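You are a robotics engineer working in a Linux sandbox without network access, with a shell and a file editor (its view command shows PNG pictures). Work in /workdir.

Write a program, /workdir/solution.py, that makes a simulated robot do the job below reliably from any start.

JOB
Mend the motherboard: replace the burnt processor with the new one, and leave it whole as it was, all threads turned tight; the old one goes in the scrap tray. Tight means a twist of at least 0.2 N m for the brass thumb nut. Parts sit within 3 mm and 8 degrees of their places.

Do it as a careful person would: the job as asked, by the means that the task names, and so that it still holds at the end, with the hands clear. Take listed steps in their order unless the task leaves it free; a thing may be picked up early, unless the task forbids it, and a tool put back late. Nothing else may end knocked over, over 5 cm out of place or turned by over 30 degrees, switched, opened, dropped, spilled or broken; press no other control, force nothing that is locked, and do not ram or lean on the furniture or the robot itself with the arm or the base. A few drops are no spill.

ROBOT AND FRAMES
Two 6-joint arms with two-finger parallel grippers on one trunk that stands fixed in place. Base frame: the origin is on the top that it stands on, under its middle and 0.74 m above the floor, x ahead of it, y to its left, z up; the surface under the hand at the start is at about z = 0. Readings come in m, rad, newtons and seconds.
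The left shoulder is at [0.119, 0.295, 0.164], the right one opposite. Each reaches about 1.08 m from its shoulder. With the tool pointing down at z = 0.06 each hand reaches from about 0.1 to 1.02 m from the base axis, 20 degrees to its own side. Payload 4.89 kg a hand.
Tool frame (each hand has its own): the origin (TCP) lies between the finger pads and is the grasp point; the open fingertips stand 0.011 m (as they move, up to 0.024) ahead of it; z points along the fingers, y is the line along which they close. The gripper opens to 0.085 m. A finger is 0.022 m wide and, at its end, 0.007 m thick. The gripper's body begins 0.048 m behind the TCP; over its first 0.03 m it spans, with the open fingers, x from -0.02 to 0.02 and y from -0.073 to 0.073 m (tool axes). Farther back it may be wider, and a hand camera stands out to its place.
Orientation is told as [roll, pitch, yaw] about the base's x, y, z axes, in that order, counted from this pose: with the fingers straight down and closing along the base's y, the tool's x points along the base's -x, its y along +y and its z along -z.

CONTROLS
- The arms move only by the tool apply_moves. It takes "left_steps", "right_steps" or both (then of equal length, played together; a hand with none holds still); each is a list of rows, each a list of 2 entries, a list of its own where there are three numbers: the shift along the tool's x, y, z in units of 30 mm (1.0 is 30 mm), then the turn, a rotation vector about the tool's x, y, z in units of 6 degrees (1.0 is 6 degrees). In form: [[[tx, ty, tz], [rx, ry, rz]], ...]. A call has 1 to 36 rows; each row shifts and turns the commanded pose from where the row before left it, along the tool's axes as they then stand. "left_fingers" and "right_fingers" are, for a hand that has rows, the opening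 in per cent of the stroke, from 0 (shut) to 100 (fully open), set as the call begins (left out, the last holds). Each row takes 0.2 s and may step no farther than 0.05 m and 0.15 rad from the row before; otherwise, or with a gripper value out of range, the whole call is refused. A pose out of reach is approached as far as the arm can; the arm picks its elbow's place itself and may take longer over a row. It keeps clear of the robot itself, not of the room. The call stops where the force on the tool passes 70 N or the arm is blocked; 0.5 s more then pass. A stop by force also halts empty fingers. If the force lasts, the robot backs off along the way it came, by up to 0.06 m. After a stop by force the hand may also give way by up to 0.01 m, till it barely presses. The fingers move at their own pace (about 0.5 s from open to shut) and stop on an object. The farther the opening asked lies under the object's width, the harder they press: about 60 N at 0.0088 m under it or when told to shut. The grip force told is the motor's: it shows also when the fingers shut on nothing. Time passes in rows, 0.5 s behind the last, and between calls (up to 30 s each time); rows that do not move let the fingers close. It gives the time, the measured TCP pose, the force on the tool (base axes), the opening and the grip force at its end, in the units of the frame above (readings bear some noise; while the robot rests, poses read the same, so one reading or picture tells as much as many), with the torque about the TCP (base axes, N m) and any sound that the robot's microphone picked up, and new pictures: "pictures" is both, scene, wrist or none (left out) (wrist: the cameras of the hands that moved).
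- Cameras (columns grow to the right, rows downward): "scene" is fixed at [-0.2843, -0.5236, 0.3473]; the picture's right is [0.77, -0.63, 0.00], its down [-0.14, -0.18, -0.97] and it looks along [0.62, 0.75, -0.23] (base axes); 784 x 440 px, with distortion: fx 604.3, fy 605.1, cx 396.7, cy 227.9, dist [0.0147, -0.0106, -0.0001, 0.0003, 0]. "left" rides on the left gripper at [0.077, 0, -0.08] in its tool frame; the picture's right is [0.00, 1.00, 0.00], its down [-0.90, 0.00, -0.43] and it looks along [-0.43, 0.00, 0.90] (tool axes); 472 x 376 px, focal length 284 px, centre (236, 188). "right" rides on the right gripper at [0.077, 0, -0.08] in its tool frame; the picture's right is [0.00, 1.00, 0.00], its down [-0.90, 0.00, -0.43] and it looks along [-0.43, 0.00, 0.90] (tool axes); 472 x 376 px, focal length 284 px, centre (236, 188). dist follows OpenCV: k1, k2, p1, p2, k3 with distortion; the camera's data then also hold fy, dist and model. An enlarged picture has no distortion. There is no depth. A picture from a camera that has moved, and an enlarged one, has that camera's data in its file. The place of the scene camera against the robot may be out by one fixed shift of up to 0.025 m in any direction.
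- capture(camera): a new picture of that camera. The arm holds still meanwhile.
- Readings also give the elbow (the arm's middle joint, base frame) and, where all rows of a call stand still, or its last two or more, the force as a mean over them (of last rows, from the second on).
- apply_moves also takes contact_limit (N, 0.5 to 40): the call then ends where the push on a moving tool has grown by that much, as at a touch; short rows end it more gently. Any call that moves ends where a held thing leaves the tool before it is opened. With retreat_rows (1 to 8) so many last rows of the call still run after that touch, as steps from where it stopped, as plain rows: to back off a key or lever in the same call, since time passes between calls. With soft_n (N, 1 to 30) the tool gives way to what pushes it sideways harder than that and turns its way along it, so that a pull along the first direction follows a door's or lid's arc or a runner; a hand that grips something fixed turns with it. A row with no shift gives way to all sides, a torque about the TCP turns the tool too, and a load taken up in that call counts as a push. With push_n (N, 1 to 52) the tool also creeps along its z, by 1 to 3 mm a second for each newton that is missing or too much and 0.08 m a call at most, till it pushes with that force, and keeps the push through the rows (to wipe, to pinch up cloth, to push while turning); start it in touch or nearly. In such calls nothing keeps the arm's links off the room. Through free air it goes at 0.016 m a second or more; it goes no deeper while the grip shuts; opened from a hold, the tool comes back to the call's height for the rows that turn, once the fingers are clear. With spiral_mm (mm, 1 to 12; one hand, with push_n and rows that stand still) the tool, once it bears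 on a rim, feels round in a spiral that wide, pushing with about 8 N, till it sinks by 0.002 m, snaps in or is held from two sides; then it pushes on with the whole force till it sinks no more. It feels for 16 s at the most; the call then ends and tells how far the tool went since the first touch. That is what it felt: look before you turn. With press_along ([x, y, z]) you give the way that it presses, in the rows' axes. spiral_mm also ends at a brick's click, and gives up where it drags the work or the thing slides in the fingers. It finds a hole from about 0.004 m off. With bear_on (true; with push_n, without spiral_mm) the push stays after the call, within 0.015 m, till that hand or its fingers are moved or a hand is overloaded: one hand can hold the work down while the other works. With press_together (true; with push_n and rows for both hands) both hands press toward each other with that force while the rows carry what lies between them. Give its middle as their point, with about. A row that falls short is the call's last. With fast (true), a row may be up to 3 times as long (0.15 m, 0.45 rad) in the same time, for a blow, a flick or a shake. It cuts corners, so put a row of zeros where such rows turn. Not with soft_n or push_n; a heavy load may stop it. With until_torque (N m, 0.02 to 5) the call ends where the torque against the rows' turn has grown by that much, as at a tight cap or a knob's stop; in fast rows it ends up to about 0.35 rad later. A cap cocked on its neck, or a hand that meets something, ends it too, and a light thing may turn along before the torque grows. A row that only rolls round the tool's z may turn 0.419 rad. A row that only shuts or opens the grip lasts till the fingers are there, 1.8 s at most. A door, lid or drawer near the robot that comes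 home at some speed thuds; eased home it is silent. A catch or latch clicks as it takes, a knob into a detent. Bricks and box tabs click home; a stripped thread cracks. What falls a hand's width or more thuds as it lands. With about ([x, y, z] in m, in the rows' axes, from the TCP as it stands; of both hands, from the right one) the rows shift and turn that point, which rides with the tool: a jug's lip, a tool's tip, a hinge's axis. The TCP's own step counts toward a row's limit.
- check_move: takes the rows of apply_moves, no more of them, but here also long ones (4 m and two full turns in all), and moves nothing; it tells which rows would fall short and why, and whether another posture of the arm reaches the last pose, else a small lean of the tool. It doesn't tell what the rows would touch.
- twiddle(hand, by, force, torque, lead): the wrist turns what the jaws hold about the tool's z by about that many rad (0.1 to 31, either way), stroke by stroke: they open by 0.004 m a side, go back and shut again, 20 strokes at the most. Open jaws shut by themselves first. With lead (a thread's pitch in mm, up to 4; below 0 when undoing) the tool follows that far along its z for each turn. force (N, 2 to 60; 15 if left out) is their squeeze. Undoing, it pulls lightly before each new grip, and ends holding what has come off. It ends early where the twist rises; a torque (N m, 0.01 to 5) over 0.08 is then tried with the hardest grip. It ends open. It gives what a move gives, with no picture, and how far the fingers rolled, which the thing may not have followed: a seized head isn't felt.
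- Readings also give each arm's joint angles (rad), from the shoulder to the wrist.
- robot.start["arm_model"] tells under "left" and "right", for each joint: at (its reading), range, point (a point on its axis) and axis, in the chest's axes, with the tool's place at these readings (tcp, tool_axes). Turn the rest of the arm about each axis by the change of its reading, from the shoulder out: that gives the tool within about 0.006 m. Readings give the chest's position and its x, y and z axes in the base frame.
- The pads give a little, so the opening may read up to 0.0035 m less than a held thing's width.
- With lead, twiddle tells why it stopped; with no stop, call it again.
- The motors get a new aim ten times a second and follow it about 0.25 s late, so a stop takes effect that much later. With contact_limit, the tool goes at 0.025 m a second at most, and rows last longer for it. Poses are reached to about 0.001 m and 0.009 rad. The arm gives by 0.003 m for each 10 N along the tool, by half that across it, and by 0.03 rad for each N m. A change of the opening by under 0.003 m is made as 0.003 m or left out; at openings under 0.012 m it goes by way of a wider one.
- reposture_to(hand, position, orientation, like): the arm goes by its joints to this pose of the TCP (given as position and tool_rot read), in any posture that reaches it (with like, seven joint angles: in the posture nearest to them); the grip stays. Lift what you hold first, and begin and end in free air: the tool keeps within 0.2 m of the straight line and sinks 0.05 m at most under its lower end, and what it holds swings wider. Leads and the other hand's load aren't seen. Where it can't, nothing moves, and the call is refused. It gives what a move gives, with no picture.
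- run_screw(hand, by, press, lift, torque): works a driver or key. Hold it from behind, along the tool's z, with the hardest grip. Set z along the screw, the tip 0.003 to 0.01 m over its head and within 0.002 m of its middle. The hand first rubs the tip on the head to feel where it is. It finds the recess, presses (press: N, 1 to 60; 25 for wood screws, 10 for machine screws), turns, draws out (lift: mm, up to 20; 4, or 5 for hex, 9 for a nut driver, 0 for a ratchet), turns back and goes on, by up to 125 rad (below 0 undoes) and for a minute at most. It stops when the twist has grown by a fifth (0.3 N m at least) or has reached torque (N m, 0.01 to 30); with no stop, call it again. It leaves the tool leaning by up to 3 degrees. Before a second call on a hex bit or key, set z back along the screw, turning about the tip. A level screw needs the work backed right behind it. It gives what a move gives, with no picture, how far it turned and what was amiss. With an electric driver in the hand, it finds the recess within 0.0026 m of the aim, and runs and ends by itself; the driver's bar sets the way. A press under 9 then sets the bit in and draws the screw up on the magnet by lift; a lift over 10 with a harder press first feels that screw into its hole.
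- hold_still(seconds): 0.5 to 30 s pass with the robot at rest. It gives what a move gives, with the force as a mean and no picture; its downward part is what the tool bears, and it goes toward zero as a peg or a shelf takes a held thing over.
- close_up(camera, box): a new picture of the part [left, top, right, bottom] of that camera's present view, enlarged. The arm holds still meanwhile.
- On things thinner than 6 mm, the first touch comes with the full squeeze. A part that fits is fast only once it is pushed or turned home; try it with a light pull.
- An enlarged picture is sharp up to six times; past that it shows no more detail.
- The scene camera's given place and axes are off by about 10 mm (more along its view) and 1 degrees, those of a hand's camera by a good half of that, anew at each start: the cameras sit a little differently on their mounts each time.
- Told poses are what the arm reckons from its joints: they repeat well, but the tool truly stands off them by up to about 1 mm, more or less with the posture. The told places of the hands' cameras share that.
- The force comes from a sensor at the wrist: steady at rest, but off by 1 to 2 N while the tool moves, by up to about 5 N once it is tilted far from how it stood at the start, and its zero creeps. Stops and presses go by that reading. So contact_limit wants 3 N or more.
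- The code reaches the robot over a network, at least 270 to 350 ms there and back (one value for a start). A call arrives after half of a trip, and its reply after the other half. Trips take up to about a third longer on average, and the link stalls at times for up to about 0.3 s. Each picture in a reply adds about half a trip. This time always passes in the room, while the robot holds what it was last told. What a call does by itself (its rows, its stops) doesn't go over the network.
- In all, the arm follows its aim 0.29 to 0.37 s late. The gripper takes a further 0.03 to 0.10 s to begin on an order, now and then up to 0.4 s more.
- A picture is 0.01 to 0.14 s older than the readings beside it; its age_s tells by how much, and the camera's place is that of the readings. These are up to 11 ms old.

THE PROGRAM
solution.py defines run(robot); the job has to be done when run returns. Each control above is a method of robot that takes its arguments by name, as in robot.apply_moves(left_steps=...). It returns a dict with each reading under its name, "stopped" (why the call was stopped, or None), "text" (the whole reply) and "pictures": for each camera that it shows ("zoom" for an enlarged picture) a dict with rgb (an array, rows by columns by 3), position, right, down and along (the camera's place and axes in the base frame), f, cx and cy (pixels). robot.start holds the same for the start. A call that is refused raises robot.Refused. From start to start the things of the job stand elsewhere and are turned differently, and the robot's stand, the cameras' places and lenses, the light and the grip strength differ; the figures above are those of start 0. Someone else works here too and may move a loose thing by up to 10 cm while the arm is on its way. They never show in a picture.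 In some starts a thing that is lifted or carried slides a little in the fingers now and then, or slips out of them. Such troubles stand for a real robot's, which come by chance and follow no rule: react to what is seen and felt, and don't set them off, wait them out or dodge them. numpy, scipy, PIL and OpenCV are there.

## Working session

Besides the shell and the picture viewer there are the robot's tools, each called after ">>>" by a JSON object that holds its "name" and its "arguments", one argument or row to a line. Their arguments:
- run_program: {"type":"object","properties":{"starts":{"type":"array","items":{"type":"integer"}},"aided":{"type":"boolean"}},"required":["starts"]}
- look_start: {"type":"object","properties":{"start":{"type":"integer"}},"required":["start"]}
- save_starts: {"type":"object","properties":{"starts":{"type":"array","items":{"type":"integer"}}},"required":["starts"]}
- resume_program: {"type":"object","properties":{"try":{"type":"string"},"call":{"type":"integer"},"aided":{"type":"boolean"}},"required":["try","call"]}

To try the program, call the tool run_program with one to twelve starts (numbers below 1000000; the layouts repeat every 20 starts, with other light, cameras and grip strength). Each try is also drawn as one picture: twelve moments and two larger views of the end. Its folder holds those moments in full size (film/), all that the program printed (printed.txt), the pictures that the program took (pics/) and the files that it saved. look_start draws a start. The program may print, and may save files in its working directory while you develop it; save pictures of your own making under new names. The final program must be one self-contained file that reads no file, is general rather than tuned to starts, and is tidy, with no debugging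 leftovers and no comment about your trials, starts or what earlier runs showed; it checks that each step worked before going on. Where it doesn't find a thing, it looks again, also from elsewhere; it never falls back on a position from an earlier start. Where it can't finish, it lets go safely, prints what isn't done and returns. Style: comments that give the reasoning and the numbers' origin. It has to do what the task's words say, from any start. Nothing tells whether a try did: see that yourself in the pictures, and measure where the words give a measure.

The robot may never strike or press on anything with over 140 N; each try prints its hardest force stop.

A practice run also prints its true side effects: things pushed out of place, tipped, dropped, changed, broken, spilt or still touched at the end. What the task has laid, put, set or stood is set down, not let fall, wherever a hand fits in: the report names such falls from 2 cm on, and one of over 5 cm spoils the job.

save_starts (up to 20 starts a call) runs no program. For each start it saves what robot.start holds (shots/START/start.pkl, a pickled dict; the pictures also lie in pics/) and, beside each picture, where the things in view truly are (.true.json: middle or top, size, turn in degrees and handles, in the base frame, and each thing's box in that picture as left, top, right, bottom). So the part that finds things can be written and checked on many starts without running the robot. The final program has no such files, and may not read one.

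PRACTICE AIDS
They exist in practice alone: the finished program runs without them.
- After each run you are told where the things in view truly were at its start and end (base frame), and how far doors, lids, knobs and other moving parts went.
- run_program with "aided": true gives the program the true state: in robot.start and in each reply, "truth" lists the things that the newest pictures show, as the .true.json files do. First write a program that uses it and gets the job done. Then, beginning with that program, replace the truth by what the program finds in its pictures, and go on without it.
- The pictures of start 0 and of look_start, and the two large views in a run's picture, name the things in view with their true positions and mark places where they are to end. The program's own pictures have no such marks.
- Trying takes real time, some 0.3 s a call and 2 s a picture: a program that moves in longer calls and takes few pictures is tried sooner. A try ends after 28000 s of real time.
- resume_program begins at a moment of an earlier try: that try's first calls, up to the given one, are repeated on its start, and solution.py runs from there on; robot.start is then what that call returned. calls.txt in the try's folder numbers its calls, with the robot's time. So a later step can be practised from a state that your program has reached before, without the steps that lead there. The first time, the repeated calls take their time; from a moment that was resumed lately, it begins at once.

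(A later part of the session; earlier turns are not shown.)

```bash
cd /workdir && cat src/d_hand.py && sed -n 1,330p src/e_job.py
```

```text
# ---------------------------------------------------------------------------- the hand

class Dropped(Exception):
    """What the hand held has left it."""


STILL = [[0, 0, 0], [0, 0, 0]]
ROW_SHIFT, ROW_TURN, ROW_ROLL = 0.045, 0.14, 0.41    # just under what a row may do
WRIST_RANGE = 2.9                                    # of the last joint's 3.05 rad either way


class Hand:
    """One arm. Moves are planned from the measured pose, so errors do not add up."""

    def __init__(self, robot, side):
        self.robot, self.side = robot, side
        model = robot.start['arm_model'][side]
        shoulder = np.array(model['point'][0])
        self.base = (shoulder + robot.start['chest position'])[:2]
        self.wrist_offset = (np.array(model['point'][-1]) - shoulder) @ model['axis'][1]
        self.asked = None       # the opening last asked for
        self.load = None        # the part that is held
        self.read(robot.start)

    def read(self, reply):
        def reading(name):
            return np.array(reply[f'{self.side}_{name}'])

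        self.reply = reply
        axes = Rotation.from_euler('xyz', reading('tool_rot')).as_matrix()
        self.tool = pose(axes, reading('position')) @ DOWN
        self.force, self.moment = reading('wrist_force'), reading('moment')
        self.gap, self.wrist = float(reading('finger_gap')), reading('joint angles')[-1]
        # Without a thing between them, the fingers reach the opening that was asked for.
        if self.load and self.gap < self.asked + 1.2 * MM:
            self.load = None
            raise Dropped

    def wrist_at(self, goal):
        """The last joint's angle at a pose: it takes up what the first joint turns."""
        def heading(tool):
            x, y = apply(tool, [0, 0, -0.25])[:2] - self.base     # the wrist is 0.25 m up the tool
            aside = np.clip(self.wrist_offset / np.hypot(x, y), -1, 1)
            return np.arctan2(y, x) - np.arcsin(aside) - yaw_of(tool @ DOWN)

        return wrap(self.wrist + heading(goal) - heading(self.tool))

    def turning(self, goal):
        """A function from the share of the way to the tool's axes, and the whole angle. The turn
        goes the way round that keeps the wrist within its range."""
        start = self.tool
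        spin = wrap(yaw_of(goal @ DOWN) - yaw_of(start @ DOWN))
        spin -= 2 * np.pi * round((self.wrist_at(goal) - self.wrist + spin) / (2 * np.pi))
        lean = rotation_vector(turn(z=-spin) @ goal @ inv(start))
        return (lambda share: (turn(z=share * spin) @ turn(*share * lean) @ start)[:3, :3],
                abs(spin) + np.linalg.norm(lean))

    def through(self, places, shares, goal, step=ROW_SHIFT):
        """Row poses from here through the places, turned by those shares of the way to the goal."""
        axes_at, angle = self.turning(goal)
        path, last = [], np.r_[self.tool[:3, 3], 0]
        for station in np.c_[places, shares]:
            leg = station - last
            count = int(np.ceil(max(np.linalg.norm(leg[:3]) / step, leg[3] * angle / ROW_TURN) - 1e-6))
            path += [pose(axes_at(share), place)
                     for *place, share in np.linspace(last, station, count + 1)[1:]]
            last = station
        return path or [goal]

    def line(self, goal, step=ROW_SHIFT):
        return self.through([goal[:3, 3]], [1], goal, step)

    def rows(self, path):
        rows, at = [], self.tool
        for goal in path:
            step = inv(at) @ goal
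            moved, turned = np.round(step[:3, 3], 4), rotation_vector(step)    # the robot rounds so
            rows.append([(moved / 0.03).tolist(), (turned / (6 * DEG)).tolist()])
            at = at @ twist(np.r_[moved, turned])
        return rows

    def play(self, rows, gap=None, **options):
        if gap is not None:
            self.asked = gap
            options[f'{self.side}_fingers'] = float(np.clip(100 * gap / 0.085, 0, 100))
        self.read(self.robot.apply_moves(**{f'{self.side}_steps': rows}, **options))
        return not self.reply['stopped']

    def follow(self, path, gap=None, **options):
        """True if the tool got to the path's end. A row that falls short reports no stop."""
        for first in range(0, len(path), 35):
            part = path[first:first + 35]
            if not self.play(self.rows(part) + [STILL], gap, **options):
                return False
            if np.linalg.norm(self.tool[:3, 3] - part[-1][:3, 3]) > 12 * MM:
                return False
        return True

    def move(self, goal, step=ROW_SHIFT, **options):
        return self.follow(self.line(goal, step), **options)

    def rise(self, height, **options):
        """Straight up to that height of the TCP, unless it is higher already."""
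        return self.move(shift(z=max(height - self.tool[2, 3], 0)) @ self.tool, **options)

    def settle(self, goal):
        """Take out what friction in the joints has left of a move."""
        for _ in range(3):
            error = inv(self.tool) @ goal
            if (np.linalg.norm(error[:3, 3]) < 0.3 * MM
                    and np.linalg.norm(rotation_vector(error)) < 0.25 * DEG):
                return
            self.move(goal)

    def set_gap(self, gap):
        self.play([STILL], gap)

    def release(self, gap):
        self.load = None
        self.set_gap(gap)

    def roll(self, angle, sink=0.0, **options):
        """Turn about the fingers' direction (clockwise from above), sinking evenly meanwhile."""
        count = max(1, int(np.ceil(abs(angle) / ROW_ROLL)))
        depths = np.diff(np.round(np.linspace(0, sink, count + 1), 4))
        return self.play([[[0, 0, float(depth / 0.03)], [0, 0, float(angle / count / (6 * DEG))]]
                          for depth in depths], **options)

    def can_reach(self, *goals):
        """Whether the arm can go to the goals in turn (the first from straight above)."""
        if abs(self.wrist_at(goals[0])) > WRIST_RANGE:
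            return False
        height = max(self.tool[2, 3], goals[0][2, 3])
        places = [[*self.tool[:2, 3], height], [*goals[0][:2, 3], height], goals[0][:3, 3]]
        path = self.through(places, [0, 1, 1], goals[0], step=0.3)
        path = path[::-3][::-1] + list(goals[1:])       # the check takes longer rows
        text = self.robot.check_move(**{f'{self.side}_steps': self.rows(path)})['text']
        return 'every row is in reach' in text


class Eye:
    """The hand's camera."""

    def __init__(self, robot, hand):
        self.robot, self.hand = robot, hand
        self.mount_error = np.eye(4)
        self.bench_chroma = None
        self.whole = self.view(robot.start['pictures'][hand.side])
        self.mount = inv(hand.tool) @ self.whole.told

    def view(self, picture):
        return View(picture, self.hand.tool, self.hand.gap, self.mount_error, self.bench_chroma)

    def wide(self):
        return self.view(self.robot.capture(camera=self.hand.side)['pictures'][self.hand.side])

    def close(self, shape, frame, margin):
        """An enlarged picture of a shape and so much of its surroundings."""
        return self.enlarged(apply(frame, shape.corners(margin)))

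    def enlarged(self, points):
        camera = self.hand.tool @ self.mount @ self.mount_error
        size = self.whole.size
        pixels = self.whole.project(apply(inv(camera), points))
        low, high = np.clip(pixels.min(0), 0, size), np.clip(pixels.max(0), 0, size)
        extent = size * max(((high - low) / size).max(), 1 / 5)
        corner = np.clip((low + high - extent) / 2, 0, size - extent)
        reply = self.robot.close_up(camera=self.hand.side,
                                    box=[int(v) for v in np.r_[corner, corner + extent]])
        return self.view(reply['pictures']['zoom'])


OVER_LEAFLET = 0.3          # it is 0.265 m tall


class Bench:
    """A map of the bench in 1 cm cells: where it is bare, and how far tall things are."""
    CELL = 0.01

    def __init__(self):
        self.axes = np.arange(-0.15, 0.9, self.CELL), np.arange(-1.0, 1.0, self.CELL)
        self.form = tuple(map(len, self.axes))
        self.cells = lattice(*self.axes, [0])
        self.bare = np.zeros(len(self.cells), bool)
        self.clearance = None

    def add(self, view):
        seen = view.shows(self.cells)
        column, row = np.round(view.pixels(self.cells[seen])).astype(int).T
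        self.bare[seen] |= view.colours()[row, column, COLOURS.index('bench')] > 0.5

    def under(self, shape, frame, margin=0.0):
        points = apply(inv(frame), self.cells + [0, 0, frame[2, 3]])[:, :2]
        return ((points > shape.low[:2] - margin) & (points < shape.high[:2] + margin)).all(1)

    def distance_from(self, mask):
        return ndimage.distance_transform_edt(~mask.reshape(self.form), sampling=self.CELL).ravel()

    def finish(self, low_things):
        """What is neither bare nor one of these things counts as tall: the leaflet, the robot's
        own parts, and all that was not seen."""
        tall = ~self.bare
        for thing in low_things:
            tall &= ~self.under(thing.shape, thing.frame, 0.025)
        tall = ndimage.binary_opening(tall.reshape(self.form), np.ones((3, 3)))
        self.clearance = self.distance_from(tall) - self.distance_from(~tall)

    def room(self, places):
        """The distance from each place to the nearest tall thing; below zero within one."""
        index = np.round((np.asarray(places)[..., :2] - self.cells[0, :2]) / self.CELL).astype(int)
        index = np.clip(index, 0, np.array(self.form) - 1)
        return self.clearance.reshape(self.form)[index[..., 0], index[..., 1]]

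    def is_free(self, points):
        """Whether the points keep off the tall things. The leaflet leans back by 35 degrees."""
        return (points[:, 2] > np.minimum(-2.5 * self.room(points), OVER_LEAFLET) - 5 * MM).all()


class Relief:
    """How high the known things stand, each made wider by a margin."""
    CELL, CORNER, SIZE = 2 * MM, np.array([-0.15, -1.0]), np.array([500, 1000])

    def __init__(self, things, margin):
        heights = np.zeros(self.SIZE[::-1], np.float32)
        hulls = [apply(thing.frame, hull) for thing in things for hull in thing.body.hulls]
        for hull in sorted(hulls, key=lambda hull: hull[:, 2].max()):
            cv2.fillConvexPoly(heights, cv2.convexHull(self.index(hull)), hull[:, 2].max())
        size = 2 * round(margin / self.CELL) + 1
        self.heights = cv2.dilate(heights, np.ones((size, size), np.uint8))

    def index(self, points):
        index = np.round((points[..., :2] - self.CORNER) / self.CELL)
        return np.clip(index, 0, self.SIZE - 1).astype(np.int32)

    def under(self, points):
        index = self.index(points)
        return self.heights[index[..., 1], index[..., 0]]

    def clearance(self, points):
        """How far the points could sink."""
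        return (points[:, 2] - self.under(points)).min()
# ---------------------------------------------------------------------------- the job

class Thing:
    """Something on the bench, and where it is believed to be."""

    def __init__(self, name, shape, period, body=None):
        self.name, self.shape, self.body = name, shape, body or shape
        self.period = period        # the turn after which it looks the same; 0 if it is round
        self.frame = None


class Part(Thing):
    """A thing that is carried. For its seat it is gripped across its x."""

    def __init__(self, name, shape, period, width, tips, opening, seat_y, seat_z, entry):
        super().__init__(name, shape, period)
        self.width = width * MM
        self.tips = tips * MM           # height of the fingertips over its foot
        self.opening = opening * MM     # of the fingers going down round it
        self.in_board = shift(0, seat_y * MM, seat_z * MM)
        self.entry = entry * MM         # this far over its seat it is clear of studs or guides
        self.seat = None
        self.grip = None                # its pose in the tool's frame
        self.gripped_shape = None
        self.height_error = 0.0         # of the camera's measure, where the part is known to sit
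        self.lost = False               # it has fallen, and may lie any way up


LEANS = np.arange(-40, 71, 10) * DEG        # beyond them the camera or the wrist meets the bench
Grasp = namedtuple('Grasp', 'tool width opening')

PITCH = 1 * MM              # of the studs' thread
THREAD = 6.2 * MM           # a nut comes free this far over its seat
SNUG = 0.6 * MM             # the nuts wait this far over their seats till both are on
TIGHT = 0.3                 # N m; the job asks for 0.2, and the sensor is good to 0.03
LIGHT_GRIP, HARD_GRIP = 5 * MM, 10 * MM     # asked under the width: about 35 N and 60 N
CARRY_HEIGHT, CARRY_STEP = 12 * MM, 18 * MM     # low and at 0.09 m/s: what slips does not tumble
ROOM = 0.13                 # the camera stands out 0.1 m from the TCP
INNER_REACH = 0.26          # an upright tool gets no nearer than 0.24 m to the arm's axis
SURVEY = ((0.42, -0.52), (0.3, -0.22), (0.28, 0.0))
FURTHER_SURVEY = ((0.3, 0.15), (0.5, -0.2), (0.2, -0.1), (0.35, -0.7))


class Job:
    def __init__(self, robot):
        self.robot = robot
        self.hand, self.idle_hand = Hand(robot, 'right'), Hand(robot, 'left')
        self.eye = Eye(robot, self.hand)
        self.bench = Bench()
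        half, full = np.pi, 2 * np.pi
        self.board = Thing('board', board_shape(), full, BOARD_BODY)
        self.tray = Thing('scrap tray', tray_shape(), half, TRAY_BODY)
        self.pad = Thing('pad', pad_shape(), half / 2, PAD_BODY)
        # name, shape, period, width, fingertip height, opening, seat y and z, entry height
        self.fan = Part('fan', fan_shape(), half, 55, 1.5, 72, 0, 68, 13)
        self.nuts = [Part(f'{name} thumb nut', nut_shape(), 0, 25.6, 2.5, 38, y, 65, 29)
                     for name, y in (('first', -STUD_Y), ('second', STUD_Y))]
        self.bar = Part('clamp bar', bar_shape(), half, 14, 3.2, 30, 0, 55, 39)
        self.sink = Part('heat sink', sink_shape(), half, 50, 12, 66, 0, 31.4, 10)
        self.old = Part('burnt processor', processor_shape('brown'), full, 40, 0.8, 52, 0, 26, 8)
        self.new = Part('new processor', processor_shape('grey'), full, 40, 0.3, 52, 0, 26, 8)
        self.parts = [self.fan, *self.nuts, self.bar, self.sink, self.old, self.new]

    def steps(self):
        """The job as (what it achieves, function, arguments)."""
        cooler = [self.fan, *self.nuts, self.bar, self.sink]
        steps = [('the board, tray and new processor found', self.survey)]
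        steps += [(f'the {part.name} taken off', self.take_off, part) for part in cooler]
        steps += [('the burnt processor laid in the scrap tray', self.scrap)]
        steps += [(f'the {part.name} put on', self.put_on, part)
                  for part in (self.new, self.sink, self.bar)]
        steps += [(f'the {nut.name} screwed on', self.screw_on, nut) for nut in self.nuts]
        steps += [('the thumb nuts turned tight', self.tighten)]
        steps += [('the fan pushed on', self.put_on, self.fan)]
        return steps

    # ------------------------------------------------------------------------ finding things

    def survey(self):
        """Map the bench from over the leaflet's top, then calibrate the camera on the board."""
        self.idle_hand.rise(0.42)
        self.idle_hand.move(upright(0.45, 0.2, 0.5, 0))    # high and ahead: clear of the work
        self.hand.rise(0.4)
        views, things = [], (self.board, self.tray, self.pad)
        for k, place in enumerate(SURVEY + FURTHER_SURVEY):
            self.hand.move(upright(*place, 0.4, 90 * DEG), gap=0.085)
            views.append(self.eye.wide())
            if k + 1 >= len(SURVEY):
                self.learn_bench_colour(views)
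                if all([self.spot(thing, views) for thing in things]):
                    break
        else:
            missing = [thing.name for thing in things if thing.frame is None]
            raise Trouble('cannot see the ' + ' or the '.join(missing))
        views += self.calibrate()
        for view in views:
            view.camera = view.told @ self.eye.mount_error
            self.bench.add(view)
        for thing in (self.tray, self.pad):         # once more, with the camera's true place
            thing.frame = find(views[:k + 1], thing.shape, thing.frame, (0.024, 0.024, 0),
                               (0, 0, 5 * DEG), 4 * MM, RESTING, count=1).frame
        self.bench.finish(things)
        for part in self.parts:
            part.seat = part.frame = self.board.frame @ part.in_board
        self.new.frame = self.pad.frame @ shift(z=16 * MM)      # on the pad's pedestal

    def learn_bench_colour(self, views):
        """The bench is what most of the survey pictures show."""
        if self.eye.bench_chroma is None:
            samples = np.concatenate([chroma(view.rgb[:250:4, ::4]).reshape(-1, 2) for view in views])
            mode = np.median(samples, axis=0)
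            for _ in range(5):
                mode = samples[np.linalg.norm(samples - mode, axis=1) < 0.12].mean(0)
            self.eye.bench_chroma = mode
            for view in views:
                view.bench_chroma = mode

    def glimpses(self, thing, view, height, count):
        """The fits anywhere in a wide view that have the thing's colours."""
        eye = view.camera[:3, 3]
        middle = eye + view.camera[:3, 2] * (height - eye[2]) / view.camera[2, 2]
        reach = 0.7 * eye[2]
        fits = find_all([view], thing.shape, shift(*middle), (reach, reach, 0), (0, 0, thing.period / 2),
                        max(thing.shape.radius / 12, 4 * MM), RESTING, count=count)
        return [fit for fit in fits if fit.colour > 0.55]

    def spot(self, thing, views):
        """Find a large thing in the survey views."""
        if thing.frame is None:
            fits = [fit for view in views for fit in self.glimpses(thing, view, 0, 2) if fit.met > 0.4]
            if fits:
                thing.frame = max(fits, key=merit).frame
        return thing.frame is not None

    def calibrate(self):
        """Find the board and the error of the camera's told place together. Views from four
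        sides separate the two, shifted views fix the yaw, near and leaning ones the rest."""
        shape, rough = self.board.shape, self.board.frame
        self.hand.move(upright(rough[0, 3], rough[1, 3], 0.4, 90 * DEG))
        views, sightings = [], []
        for yaw, aside, height, lean in ((90, 0, 0.25, 0), (180, 0.05, 0.19, 0), (180, -0.05, 0.19, 0),
                                         (90, 0, 0.2, 25), (90, 0, 0.125, 0), (0, 0.05, 0.19, 0),
                                         (0, -0.05, 0.19, 0), (-90, 0, 0.2, 0), (-90, 0, 0.125, 0)):
            goal = rough @ upright(0, aside, height, yaw * DEG) @ turn(y=lean * DEG)
            if not self.hand.can_reach(goal):
                continue
            self.hand.move(goal)
            view = self.eye.wide()
            views.append(view)
            fit = find([view], shape, rough, (0.03, 0.03, 0.021), (0, 0, 4 * DEG), 3 * MM, LOOSE, count=2)
            if fit.met > 0.55:
                seen, pixels, _ = view.outline(shape, fit.frame)
                sightings.append((view, shape.points[seen][::3], pixels[::3]))
        if len(sightings) < 4:
            raise Trouble('cannot make out the board')
        # The mount is good to about 8 mm and 0.6 degrees; the board lies on the bench, at z = 0.
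        spread = np.array([8 * MM] * 3 + [0.6 * DEG] * 3 + [0.03, 0.03, 5 * DEG])

        def unknowns(x):
            x = x * spread
            return twist(x[:6]), shift(*rough[:2, 3] + x[6:8]) @ turn(z=yaw_of(rough) + x[8])

        def misfit(x):
            error, frame = unknowns(x)
            return np.concatenate([x] + [
                (view.project(apply(inv(view.told @ error) @ frame, points)) - pixels).ravel() / 1.5
                for view, points, pixels in sightings])

        solution = optimize.least_squares(misfit, np.zeros(9), loss='soft_l1')
        self.eye.mount_error, self.board.frame = unknowns(solution.x)
        return views

    def see(self, thing, guess):
        """Whether an upright thing lies about there, seen from where the hand is. Notes its pose."""
        view = self.eye.close(thing.shape, guess, 15 * MM)
        fit = find([view], thing.shape, guess, (0.02, 0.02, 0), (0, 0, thing.period / 2),
                   thing.shape.radius / 16 + 0.5 * MM, RESTING)
        if fit.met < 0.55 or fit.colour < 0.3:
            return False
        thing.frame = fit.frame
        return True

    def sight(self, thing, guess):
        """The same from close above it."""
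        hover = self.hover_over(thing, guess)
        return (hover is not None and self.travel(hover, None if self.hand.load else 0.085)
                and self.see(thing, guess))

    def views_round(self, place, radius):
        """Close views of a place from up to three sides."""
        views, box = [], place + lattice(*[[-radius, radius]] * 3)
        for hover in self.hovers(place, place[2] + 0.11):
            if self.travel(hover, 0.085):
                views.append(self.eye.enlarged(box))
            if len(views) == 3:
                break
        return views

    def locate(self, thing):
        """Make sure of a thing's pose, searching farther and farther if it is not where it was."""
        if self.sight(thing, thing.frame):
            return
        print(f'The {thing.name} is not where it was; looking for it.')
        tried = []
        for lookout in self.lookouts(thing.frame):
            if not self.hand.can_reach(lookout) or not self.travel(lookout):
                continue
            view = self.eye.wide()
            heights = {0, 16 * MM} if thing is self.new else {0}
            guesses = [guess for height in heights for guess in self.glimpses(thing, view, height, 3)]
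            for frame, _, _ in sorted(guesses, key=merit, reverse=True):
                if (self.bench.room(frame[:2, 3]) > 0.04
                        and not any(np.abs(frame - other)[:3, 3].max() < 0.01 for other in tried)
                        and not self.is_twin(thing, frame)):
                    tried.append(frame)
                    if self.sight(thing, frame):
                        return
        raise Trouble(f'cannot find the {thing.name}')

    def is_twin(self, thing, frame):
        """Whether this is the place of the other nut."""
        return thing in self.nuts and any(
            distance(nut.frame, frame) < 0.02 for nut in self.nuts if nut is not thing)

    def lookouts(self, near):
        """Poses for wide views of the bench, the nearest first."""
        places = lattice(np.arange(0.1, 0.7, 0.05), np.arange(-0.8, 0.5, 0.05))
        usable = (self.bench.room(places) > ROOM - 0.02) & self.within_reach(places)
        chosen = []
        for place in sorted(places[usable], key=lambda place: np.linalg.norm(place - near[:2, 3])):
            if all(np.linalg.norm(place - other) > 0.14 for other in chosen):
                chosen.append(place)
        for yaw in (90, 0):
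            for place in chosen:
                yield upright(*place, 0.25, yaw * DEG)

    # ------------------------------------------------------------------------ getting about

    def within_reach(self, places):
        reach = np.linalg.norm(places[..., :2] - self.hand.base, axis=-1)
        return (reach > INNER_REACH + 0.02) & (reach < 0.75)

    def route(self, a, b):
        """The bend of the shortest way that is no tighter than it must be, and by how much that
        way falls short of room even so."""
        bends = np.r_[[(a + b) / 2], self.bench.cells[::7, :2]]
        shares = np.linspace(0, 1, 16)[:, None, None]
        ways = np.r_[a + shares * (bends - a), bends + shares * (b - bends)]
        room, reach = self.bench.room(ways), np.linalg.norm(ways - self.hand.base, axis=2)
        lack = np.maximum(min(ROOM, room[0, 0], room[-1, 0]) - room.min(0), 0)
        cramp = np.maximum(min(INNER_REACH, reach[0, 0], reach[-1, 0]) - reach.min(0), 0)
        length = np.linalg.norm(bends - a, axis=1) + np.linalg.norm(bends - b, axis=1)
        best = np.argmin(length + 10 * np.maximum(lack - self.bench.CELL, 0) + 30 * cramp)
        return bends[best], lack[best]

    def relief(self, margin, without=None):
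        return Relief([thing for thing in (self.board, self.tray, self.pad, *self.parts)
                       if thing not in (without, self.hand.load)], margin)

    def skin(self, gap=None):
        """Points on the outside of the hand and its load, in the tool's frame."""
        part = self.hand.load
        return np.concatenate([hand_skin(self.hand.gap), hand_skin(gap or self.hand.gap)]
                              + ([apply(part.grip, part.shape.skin)] if part else []))

    def safe_heights(self, tools, gap=None):
        """The lowest TCP heights at which the hand may move sideways through these poses."""
        if self.hand.load:
            relief, clear = self.relief(12 * MM), CARRY_HEIGHT
        else:
            relief, clear = self.relief(26 * MM), 35 * MM
        skin = self.skin(gap)
        return np.array([tool[2, 3] - relief.clearance(apply(tool, skin)) + clear for tool in tools])

    def travel(self, goal, gap=None):
        """Go to a pose round tall things and over low ones."""
        hand = self.hand
        step = CARRY_STEP if hand.load else ROW_SHIFT
        start, end = hand.tool[:3, 3], goal[:3, 3]
        bend, lack = self.route(start[:2], end[:2])
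        corners = np.array([start[:2], bend, end[:2]])
        gone = np.r_[0, np.cumsum(np.linalg.norm(np.diff(corners, axis=0), axis=1) + 1e-6)]
        axes_at, angle = hand.turning(goal)
        shares = np.linspace(0, 1, int(max(gone[-1] / step, angle / ROW_TURN)) + 2)
        way = np.array([np.interp(shares * gone[-1], gone, column) for column in corners.T]).T
        heights = self.safe_heights([pose(axes_at(share), (*place, 0))
                                     for share, place in zip(shares, way)], gap)
        if lack > 0.04:
            heights += OVER_LEAFLET
        if gone[-1] < 4 * MM and angle < 4 * DEG:       # all but straight up or down
            heights[:] = 0
        heights[[0, -1]] = np.maximum(heights[[0, -1]], [start[2], end[2]])
        slope = 1.5 * max(gone[-1], step * (len(shares) - 1))
        heights = (heights - slope * np.abs(shares - shares[:, None])).max(1)
        if start[2] < heights[0] - 5 * MM:
            hand.rise(heights[0], step=step)            # a call of its own, so no corner is cut
        places = np.r_[np.c_[way, heights], [end]]
        return hand.follow(hand.through(places, np.r_[shares, 1], goal, 1.5 * step if hand.load else step), gap)

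    def raised(self, tool):
        """The pose over this one from which its surroundings are in good view."""
        return shift(z=0.07) @ tool

    def usual_grasp(self, part, frame):
        """The grasp of an upright part that suits its seat, or None if there is no way to it.
        Close to the arm's own base the tool has to lean; that is about the closing line,
        so the pads stay flat."""
        seated = np.linalg.norm((frame - part.seat)[:3, 3]) < 8 * MM
        relief, skin = self.relief(2 * MM, part), hand_skin(part.opening)
        if part.period:
            yaws = (90, -90)
        else:
            frame, yaws = shift(*frame[:3, 3]), (90, 0, 180, -90, 45, 135, -45, -135)
        for lean, yaw in product((0, -15, 15, -24, 24), yaws):
            tool = (frame @ upright(0, 0, part.tips, yaw * DEG) @ turn(y=lean * DEG)
                    @ shift(z=-tip_lead(part.width)))
            if not seated:
                # Open fingers are shorter than shut ones, so both have to clear.
                points = apply(tool, np.r_[skin, hand_skin(part.width)])
                lack = max(0.7 * MM - relief.clearance(points), 0)
                if lack > 4.5 * MM or not self.bench.is_free(points):
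                    continue
                tool = shift(z=lack) @ tool
            if self.hand.can_reach(self.raised(tool), tool):
                return Grasp(tool, part.width, part.opening)
        return None

    def hover_over(self, thing, frame):
        """A pose to look at a thing from; for a part it lies straight over the grasp."""
        if isinstance(thing, Part):
```

```bash
cd /workdir && sed -n 330,820p src/e_job.py
```

```text
        if isinstance(thing, Part):
            grasp = self.usual_grasp(thing, frame)
            if grasp is not None:
                return self.raised(grasp.tool)
        return next(self.hovers(frame[:3, 3], 0.15), None)

    def hovers(self, place, height):
        """Poses with the camera on different sides of a place."""
        outward = place[:2] - self.hand.base
        over = self.hand.base + outward * max(1, (INNER_REACH + 0.01) / np.linalg.norm(outward))
        for yaw in (90, -30, 180, -90, 30, 135):
            hover = upright(*over, height, yaw * DEG)
            hover[2, 3] = max(height, self.safe_heights([hover], 0.085)[0])
            while not self.bench.is_free(apply(hover, hand_skin(0.085))):
                hover[2, 3] += 0.03
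            if self.hand.can_reach(hover):
                yield hover

    # ------------------------------------------------------------------------ holding things

    def close_on(self, width, squeeze=HARD_GRIP):
        """Shut the fingers. True if they stop at that width."""
        self.hand.set_gap(max(width - squeeze, 0))
        return -3.2 * MM < self.hand.gap - width < 2 * MM

    def note_grip(self, part):
        """Measure a part that has just been gripped the usual way and still rests. The fingers
        have drawn it to their middle and squared it up."""
        hand = self.hand
        level = turn(z=yaw_of(hand.tool @ DOWN))
        guess = shift(*part.frame[:3, 3]) @ level @ turn(z=-90 * DEG)
        if part.period and abs(wrap(yaw_of(guess) - yaw_of(part.frame))) > 90 * DEG:
            guess = guess @ turn(z=np.pi)
        guess = shift(*-hand.tool[:3, 1] * (inv(hand.tool) @ guess)[1, 3] * [1, 1, 0]) @ guess
        view = self.eye.close(part.shape, guess, 8 * MM)
        fit = find([view], part.shape, guess, (4 * MM, 0, 0), (0, 0, 0), 0.7 * MM, GRIPPED, level[:3, :3])
        if fit.met < 0.45:
            return False
        part.grip = inv(hand.tool) @ fit.frame
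        part.gripped_shape = as_seen(view, part.shape, fit.frame)
        hand.load = part
        return True

    def reach_for(self, grasp):
        """Come down round a part, in the plane of the pads, and shut the fingers on it."""
        hand, across = self.hand, grasp.tool[:3, 1]
        back = shift(*0.025 * (Z - across[2] * across)) @ grasp.tool
        self.travel(shift(z=0.01) @ back, grasp.opening)
        hand.move(back)
        hand.move(grasp.tool, step=5 * MM, contact_limit=5)
        if hand.tool[2, 3] - grasp.tool[2, 3] < 2 * MM and self.close_on(grasp.width):
            return True
        hand.release(grasp.opening)
        hand.move(shift(z=0.01) @ back, step=CARRY_STEP)
        return False

    def pick(self, part):
        """Find a part, stand it upright if it is not, grip it and lift it a little."""
        hand = self.hand
        for _ in range(8):
            self.locate(part)
            grasp = self.usual_grasp(part, part.frame) if tilt_of(part.frame) < 5 * DEG else None
            if grasp is None:
                self.set_right(part)
            elif self.reach_for(grasp):
                if self.note_grip(part):
                    # Slowly: the fan's sleeves let go with a jerk, at up to 40 N.
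                    seated = distance(part.frame, part.seat) < 8 * MM
                    hand.rise(hand.tool[2, 3] + (part.entry + 8 * MM if seated else CARRY_HEIGHT), step=5 * MM)
                    return
                self.let_go(grasp.opening)
        raise Trouble(f'cannot grip the {part.name}')

    def check_grip(self, part):
        """Look at the held part, which may have slid or swung between the pads.
        Gives its pose, or None if it cannot be made out."""
        tool = self.hand.tool
        expected, axes, shape = tool @ part.grip, tool[:3, :3], part.gripped_shape
        view = self.eye.close(shape, expected, 8 * MM)
        fit = refine([view], shape, expected, axes, HELD)
        slid = find([view], shape, expected, (15 * MM, 0, 15 * MM), (0, 24 * DEG, 0), 1.5 * MM, HELD,
                    axes, count=6)
        if merit(slid) > merit(fit) + 0.03:
            fit = slid
        if fit.met < 0.5:
            return None
        part.grip = inv(tool) @ fit.frame
        return fit.frame

    def tool_for(self, part, frame):
        """The tool pose that puts the held part at frame."""
        return frame @ inv(part.grip)

    def lower(self, part, frame, clear):
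        """Bring the held part down from clear above frame till it bears."""
        hand, goal = self.hand, self.tool_for(part, frame)
        hand.move(shift(z=clear) @ goal, step=5 * MM)
        hand.settle(shift(z=clear) @ goal)
        # The arm gives 0.3 mm a newton and stops 0.3 s late: 2 mm rows overshoot by under 10 N.
        hand.move(shift(z=-1.2 * MM) @ goal, step=2 * MM, contact_limit=5)

    def let_go(self, opening):
        hand = self.hand
        hand.release(opening)
        hand.move(shift(z=0.025) @ hand.tool, step=0.01)

    def set_down(self, part, frame):
        """Carry the held part to a level place and stand it there."""
        self.travel(shift(z=CARRY_HEIGHT) @ self.tool_for(part, frame))
        self.check_grip(part)
        self.lower(part, frame, 5 * MM)
        part.frame = shift(*(self.hand.tool @ part.grip - frame)[:2, 3]) @ frame
        self.let_go(min(self.hand.gap + 12 * MM, 0.085))

    def free_place(self, part, rest=np.eye(4)):
        """A pose on the bare bench for the held part, as near as there is room for it and the
        hand. rest is its pose on the bench's origin."""
        def radius(thing):
            return max(thing.shape.radius, thing.opening / 2 + 0.02)

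        hand, cells = self.hand, self.bench.cells
        taken = np.any([self.bench.under(thing.shape, thing.frame, 0.015)
                        for thing in (self.board, self.tray, self.pad)], axis=0)
        usable = self.bench.distance_from(taken) > radius(part)
        for other in self.parts:
            if other is not part:
                usable &= (np.linalg.norm(cells[:, :2] - other.frame[:2, 3], axis=1)
                           > radius(part) + radius(other) + 0.01)
        usable &= self.bench.bare & (self.bench.clearance > ROOM) & self.within_reach(cells)
        away = np.linalg.norm(cells[:, :2] - hand.tool[:2, 3], axis=1)
        relief, skin = self.relief(12 * MM), hand_skin(0.085)
        unturned = yaw_of(hand.tool @ DOWN) - yaw_of(self.tool_for(part, rest) @ DOWN)
        while usable.any():
            place = cells[np.argmin(np.where(usable, away, np.inf))]
            for yaw in (0, 45, -45, 90, -90, 135, -135, 180):
                frame = shift(*place) @ turn(z=unturned + yaw * DEG) @ rest
                tool = self.tool_for(part, frame)
                points = apply(tool, skin)
                heights = relief.under(points)
                if (((heights == 0) | (points[:, 2] > heights + 10 * MM)).all()
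                        and self.bench.room(points).min() > 0.01
                        and hand.can_reach(self.raised(tool), tool)):
                    return frame
            usable &= np.linalg.norm(cells - place, axis=1) > 0.03
        raise Trouble(f'no room to put the {part.name} down')

    def persist(self, part, attempt):
        """Repeat an attempt with a part till it has worked; a dropped part is picked up again."""
        for _ in range(8):
            try:
                if attempt():
                    return
            except Dropped:
                print(f'The {part.name} has slipped out of the fingers.')
                part.frame, part.lost = self.hand.tool @ part.grip, True
                self.hand.rise(self.hand.tool[2, 3] + 0.05)
        raise Trouble(f'the {part.name} does not get to its place')

    # ------------------------------------------------------------------------ things lying askew

    def odd_grasps(self, part, relief):
        """Every grasp of the part as it lies that is clear of its surroundings."""
        frame, inside = part.frame, part.shape.skin
        for middle, line, width in part.shape.pinches:
            middle, line = apply(frame, middle), frame[:3, :3] @ line
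            if abs(line[2]) > 0.6:
                continue
            opening = min(width + 12 * MM, 0.085)
            skin = np.r_[hand_skin(opening), hand_skin(width)]
            down = line[2] * line - Z
            down /= np.linalg.norm(down)
            for across, lean, aside in product((line, -line), LEANS, span(9 * MM, 4.5 * MM)):
                base = pose(np.array([np.cross(across, down), across, down]).T, middle) @ turn(y=lean)
                for depth in np.array([10, 7, 4, 2]) * MM:     # of the fingertips past the middle
                    tool = base @ shift(aside, 0, depth - tip_lead(width))
                    points, held = apply(tool, skin), apply(inv(tool) @ frame, inside)
                    if (relief.clearance(points) > 1 * MM and self.bench.is_free(points)
                            and ((held[:, 2] > -42 * MM) | (held[:, 0] < -45 * MM)).all()):
                        yield Grasp(tool, width, opening), abs(lean) + 30 * abs(aside) - 50 * depth

    def rests(self, part, grasp, down_ranks):
        """The ways to stand a part so gripped on the bench, turned about the closing line:
        (how far from upright that leaves it, the tool's lean, its pose on the bench's origin)."""
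        grip, skin = inv(grasp.tool) @ part.frame, hand_skin(grasp.width)
        for down, rank in down_ranks:
            x, y, z = grip[:3, :3] @ down
            if abs(y) > 0.1:
                continue
            wanted = np.arctan2(-x, z)
            lean = np.clip(wanted, LEANS[0], LEANS[-1])
            if abs(wanted - lean) > (part.shape.tipping if rank == 0 else 0):
                continue
            tool = DOWN @ turn(y=lean)
            tool = shift(z=-apply(tool @ grip, part.shape.skin)[:, 2].min()) @ tool
            if apply(tool, skin)[:, 2].min() > 1.5 * MM:
                rest = tool @ grip
                yield rank + 0.5 * (wanted != lean), lean, shift(*-apply(rest, part.shape.middle)[:2]) @ rest

    def set_right(self, part, down_ranks=None):
        """Move a part that lies askew or out of reach to a free place, as upright as one grasp
        allows. The tool can lean by little more than a right angle in all, so a part that is
        upside down is stood on its side first."""
        hand, plans = self.hand, []
        for grasp, cost in self.odd_grasps(part, self.relief(2 * MM, part)):
            for rank, lean, rest in self.rests(part, grasp, down_ranks or part.shape.downs):
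                plans.append((10 * rank + cost + 0.5 * abs(lean), grasp, rest))
        tried = []
        for _, grasp, rest in sorted(plans, key=lambda plan: plan[0]):
            if any(np.abs(grasp.tool - other)[:3, :3].max() < 0.15 for other in tried):
                continue
            tried.append(grasp.tool)
            if hand.can_reach(self.raised(grasp.tool), grasp.tool):
                break
        else:
            raise Trouble(f'cannot reach the {part.name}')
        part.lost = True
        if self.reach_for(grasp):
            part.grip, part.gripped_shape, hand.load = inv(grasp.tool) @ part.frame, part.shape, part
            hand.rise(hand.tool[2, 3] + CARRY_HEIGHT, step=5 * MM)
            self.set_down(part, self.free_place(part, rest))

    # ------------------------------------------------------------------------ taking apart

    def take_off(self, part):
        def attempt():
            if part in self.nuts and distance(part.frame, part.seat) < 4 * MM:
                self.unscrew(part)
            else:
                self.pick(part)
            self.set_down(part, self.free_place(part))
            return self.sight(part, part.frame)

        self.persist(part, attempt)

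    def over_nut(self, nut, height):
        """The tool, turned as it is now, at the grip of a nut that is so high over its seat."""
        x, y, z = nut.seat[:3, 3]
        return upright(x, y, z + height + nut.tips + tip_lead(nut.width), yaw_of(self.hand.tool @ DOWN))

    def reach_round(self, nut, height):
        """Bring the open fingers down round a nut on its stud."""
        hand = self.hand
        x, y = nut.seat[:2, 3]
        self.travel(upright(x, y, 0.14, 90 * DEG), nut.opening)
        hand.move(self.over_nut(nut, height + 0.02))
        if not hand.move(self.over_nut(nut, height), step=5 * MM, contact_limit=5):
            raise Trouble(f'something is in the way of the {nut.name}')

    def turn_wrist(self, nut, height, wrist):
        """Let go of a nut and turn the wrist to that angle."""
        hand = self.hand
        if hand.asked != nut.opening:
            hand.release(nut.opening)
        hand.roll(wrist - hand.wrist)
        if np.linalg.norm((hand.tool - self.over_nut(nut, height))[:3, 3]) > 0.8 * MM:
            hand.move(self.over_nut(nut, height))

    def regrip(self, nut, height, wrist, squeeze):
        """Grip a nut anew with the wrist at that angle. Gives the force reading of the free hand."""
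        self.turn_wrist(nut, height, wrist)
        free = self.hand.force[2]
        if not self.close_on(nut.width, squeeze):
            raise Trouble(f'the {nut.name} is not on its stud')
        return free

    def nut_height(self, nut, guess):
        """How high a nut on its stud is over its seat, or None if it cannot be made out."""
        frame = shift(z=guess) @ nut.seat
        view = self.eye.close(nut.shape, frame, 6 * MM)
        spread = np.array([0.15 * MM, 0.15 * MM, 5 * MM, 0.3 * DEG, 0.3 * DEG, 0.1 * DEG])
        fit = find([view], nut.shape, frame, (0, 0, 8 * MM), (0, 0, 0), 0.5 * MM, spread)
        return fit.frame[2, 3] - nut.seat[2, 3] - nut.height_error if fit.met > 0.4 else None

    def unscrew(self, nut):
        """Turn a nut up in strokes of the wrist's whole range till it can be lifted off."""
        hand, stroke = self.hand, 2 * WRIST_RANGE
        climb = stroke / (2 * np.pi) * PITCH
        height = nut.frame[2, 3] - nut.seat[2, 3]
        self.reach_round(nut, height)
        if height == 0:
            self.turn_wrist(nut, 0, WRIST_RANGE)
            nut.height_error = np.clip(self.nut_height(nut, 0) or 0, -1.2 * MM, 1.2 * MM)
        for k in range(14):
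            free = self.regrip(nut, height, WRIST_RANGE, LIGHT_GRIP if k else HARD_GRIP)
            hand.roll(-stroke, -climb)
            height = min(height + climb, THREAD + 0.5 * MM)
            if height < THREAD - 0.5 * MM:
                continue
            # A nut that the thread still holds pulls back with about 7 N when raised by 3 mm.
            hand.play([[[0, 0, -0.1], [0, 0, 0]], STILL, STILL])
            if hand.force[2] > free - 3.5:
                break
            hand.move(self.over_nut(nut, height))
        else:
            raise Trouble(f'the {nut.name} does not come off')
        hand.move(self.over_nut(nut, height))
        self.regrip(nut, THREAD, hand.wrist_at(upright(*hand.tool[:3, 3], 90 * DEG)), HARD_GRIP)
        nut.frame = shift(z=THREAD) @ nut.seat
        if not self.note_grip(nut):
            raise Trouble(f'cannot make out the {nut.name}')
        hand.move(self.over_nut(nut, nut.entry + 5 * MM), step=5 * MM)

    def places_in_tray(self):
        """Poses for the burnt processor in the tray, the middle first. Off the middle the fingers
        (41 mm to either side at the rim's height) still clear the walls, 62 and 52 mm out."""
        for lean, (along_grip, across), quarter in product(
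                (0, 12, -12, 20, -20), [(0, 0), *product((-1, 1), repeat=2)], range(4)):
            inner = (62, 52) if quarter % 2 == 0 else (52, 62)
            yield (self.tray.frame @ turn(z=quarter * np.pi / 2)
                   @ shift(along_grip * (inner[0] - 44) * MM, across * (inner[1] - 28) * MM,
                           (4 + 20 * np.sin(abs(lean) * DEG)) * MM) @ turn(x=lean * DEG))

    def over_tray(self):
        """Carry the burnt processor over the tray, which may be moved meanwhile. Gives its place."""
        hand, tray = self.hand, self.tray
        for _ in range(4):
            for frame in self.places_in_tray():
                tool = self.tool_for(self.old, frame)
                if abs(hand.wrist_at(tool) - hand.wrist) < 2.4 and hand.can_reach(self.raised(tool), tool):
                    break
            else:
                raise Trouble('cannot reach the scrap tray')
            self.travel(shift(z=22 * MM + CARRY_HEIGHT) @ tool)         # over the rim
            before = tray.frame
            if not self.see(tray, before):
                self.locate(tray)
            elif distance(before, tray.frame) < 4 * MM:
                return frame
        raise Trouble('the scrap tray does not stay put')

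    def scrap(self):
        old, tray = self.old, self.tray

        def attempt():
            self.locate(tray)
            self.pick(old)
            self.set_down(old, self.over_tray())
            self.locate(tray)
            lying = shift(*old.frame[:2, 3], 4 * MM) @ turn(z=yaw_of(old.frame))     # on its floor
            if not self.sight(old, lying):
                return False
            x, y, _ = apply(inv(tray.frame), old.frame[:3, 3])
            return abs(x) < 45 * MM and abs(y) < 35 * MM

        self.persist(old, attempt)

    # ------------------------------------------------------------------------ putting together

    def offer(self, part, target):
        """Bring the held part into its guides or onto its studs. True once it is down at target."""
        hand = self.hand
        clear = part.entry - (target[2, 3] - part.seat[2, 3]) + 2 * MM
        self.travel(shift(z=clear + 6 * MM) @ self.tool_for(part, target))
        for _ in range(4):
            if self.check_grip(part) is None:
                return False
            self.lower(part, target, clear)
            now = self.check_grip(part)
            if now is not None and now[2, 3] - target[2, 3] > clear - 6 * MM:
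                hand.play([STILL] * 2, push_n=6, spiral_mm=3)       # it bears on a rim: feel round
                now = self.check_grip(part)
            if part is self.fan and now is not None and distance(now, target) < 2 * MM:
                now = self.push_home(part)
            if now is not None and now[2, 3] - target[2, 3] < 1.3 * MM and distance(now, target) < 2.5 * MM:
                return True
            hand.move(shift(z=clear + 8 * MM) @ self.tool_for(part, target), step=5 * MM)
        return False

    def push_home(self, part):
        """A push fit takes up to 45 N."""
        for force in (25, 40, 52):
            self.hand.play([STILL] * 8, push_n=force)
            now = self.check_grip(part)
            if now is not None and now[2, 3] - part.seat[2, 3] < 0.8 * MM:
                break
        return now

    def put_on(self, part):
        def attempt():
            self.pick(part)
            target = part.seat
            if not part.period:     # a nut slides down the stud as far as the thread's start
                target = shift(z=THREAD) @ part.seat
            if not self.offer(part, target):
                self.set_down(part, self.free_place(part))
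                return False
            if not part.period:
                part.frame = target
                self.hand.release(part.opening)
                return True
            part.frame = part.seat
            self.let_go(part.opening)
            return self.sight(part, part.seat) and distance(part.frame, part.seat) < 2 * MM

        self.persist(part, attempt)

    def screw_on(self, nut):
        """Run a nut down to just over the bar. The bar rocks on the heat sink's edge, so a nut
        that goes lower than its seat lifts the other end six times as much."""
        hand, height = self.hand, THREAD
        self.put_on(nut)
        for _ in range(16):
            if height < SNUG + 0.1 * MM:
                break
            stroke = min(2 * WRIST_RANGE, (height - SNUG) / PITCH * 2 * np.pi)
            drop = stroke / (2 * np.pi) * PITCH
            # Every stroke ends at the wrist angle from which the seated nut was measured.
            self.regrip(nut, height, WRIST_RANGE - stroke, LIGHT_GRIP)
            hand.play([[[0, 0, 1 * MM / 0.03], [0, 0, 0]]])         # 3 N, so that the thread catches
            if hand.roll(stroke, drop, until_torque=0.15):
                height -= drop
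            elif height > THREAD - 2 * MM:      # it has caught askew: back, and once more
                hand.roll(-WRIST_RANGE - hand.wrist, -PITCH)
            else:
                break
            self.turn_wrist(nut, height, WRIST_RANGE)
            seen = self.nut_height(nut, height)
            if seen is not None:    # good to 0.3 mm; the turns tell more once the thread has caught
                height += (seen - height) * (0.4 if abs(seen - height) < 0.6 * MM else 1)
        else:
            raise Trouble(f'the {nut.name} does not run down its thread')
        nut.frame = shift(z=height) @ nut.seat
        hand.release(nut.opening)
        hand.rise(0.14)

    def twist_tight(self, nut):
        """Turn a nut till it takes the torque. Gives its height over the seat."""
        hand, height = self.hand, nut.frame[2, 3] - nut.seat[2, 3]
        self.reach_round(nut, height)
        hand.settle(self.over_nut(nut, height))
        for _ in range(4):
            hand.read(self.robot.twiddle(hand=hand.side, by=2 * np.pi, force=30, torque=TIGHT,
                                         lead=PITCH / MM))
            if 'torque asked for' in hand.reply['text']:
                break
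        else:
            raise Trouble(f'the {nut.name} does not come tight')
        hand.release(nut.opening)
        self.turn_wrist(nut, 0, WRIST_RANGE)
        height = self.nut_height(nut, 0) or 0
        nut.frame = shift(z=height) @ nut.seat
        hand.rise(0.14)
        return height

    def tighten(self):
        """Each nut loads the other through the bar, so the one tightened first is gone over again.
        A nut that ends high would keep the fan from going home: then the other is backed off."""
        first, second = self.nuts
        for _ in range(3):
            if self.twist_tight(second) < 1.5 * MM:
                self.twist_tight(first)
                self.twist_tight(second)
                return
            self.reach_round(first, 0)
            self.regrip(first, 0, WRIST_RANGE, HARD_GRIP)
            self.hand.roll(-np.pi, -PITCH / 2)
            self.hand.release(first.opening)
        raise Trouble('the clamp bar does not come down level')

    def withdraw(self):
        """Put down what is held and take the hand away."""
        hand = self.hand
        try:
            if hand.load:
                self.set_down(hand.load, self.free_place(hand.load))
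        except (Trouble, Dropped):
            pass
        if not hand.load:
            hand.rise(0.2)
            hand.rise(0.32, gap=0.085)


def run(robot):
    job = Job(robot)
    steps = job.steps()
    try:
        while steps:
            _, function, *arguments = steps[0]
            function(*arguments)
            steps.pop(0)
        print('The motherboard is mended.')
    except (Trouble, robot.Refused) as reason:
        print(f'Stopped: {reason}. Not done: ' + '; '.join(step[0] for step in steps) + '.')
    job.withdraw()
```

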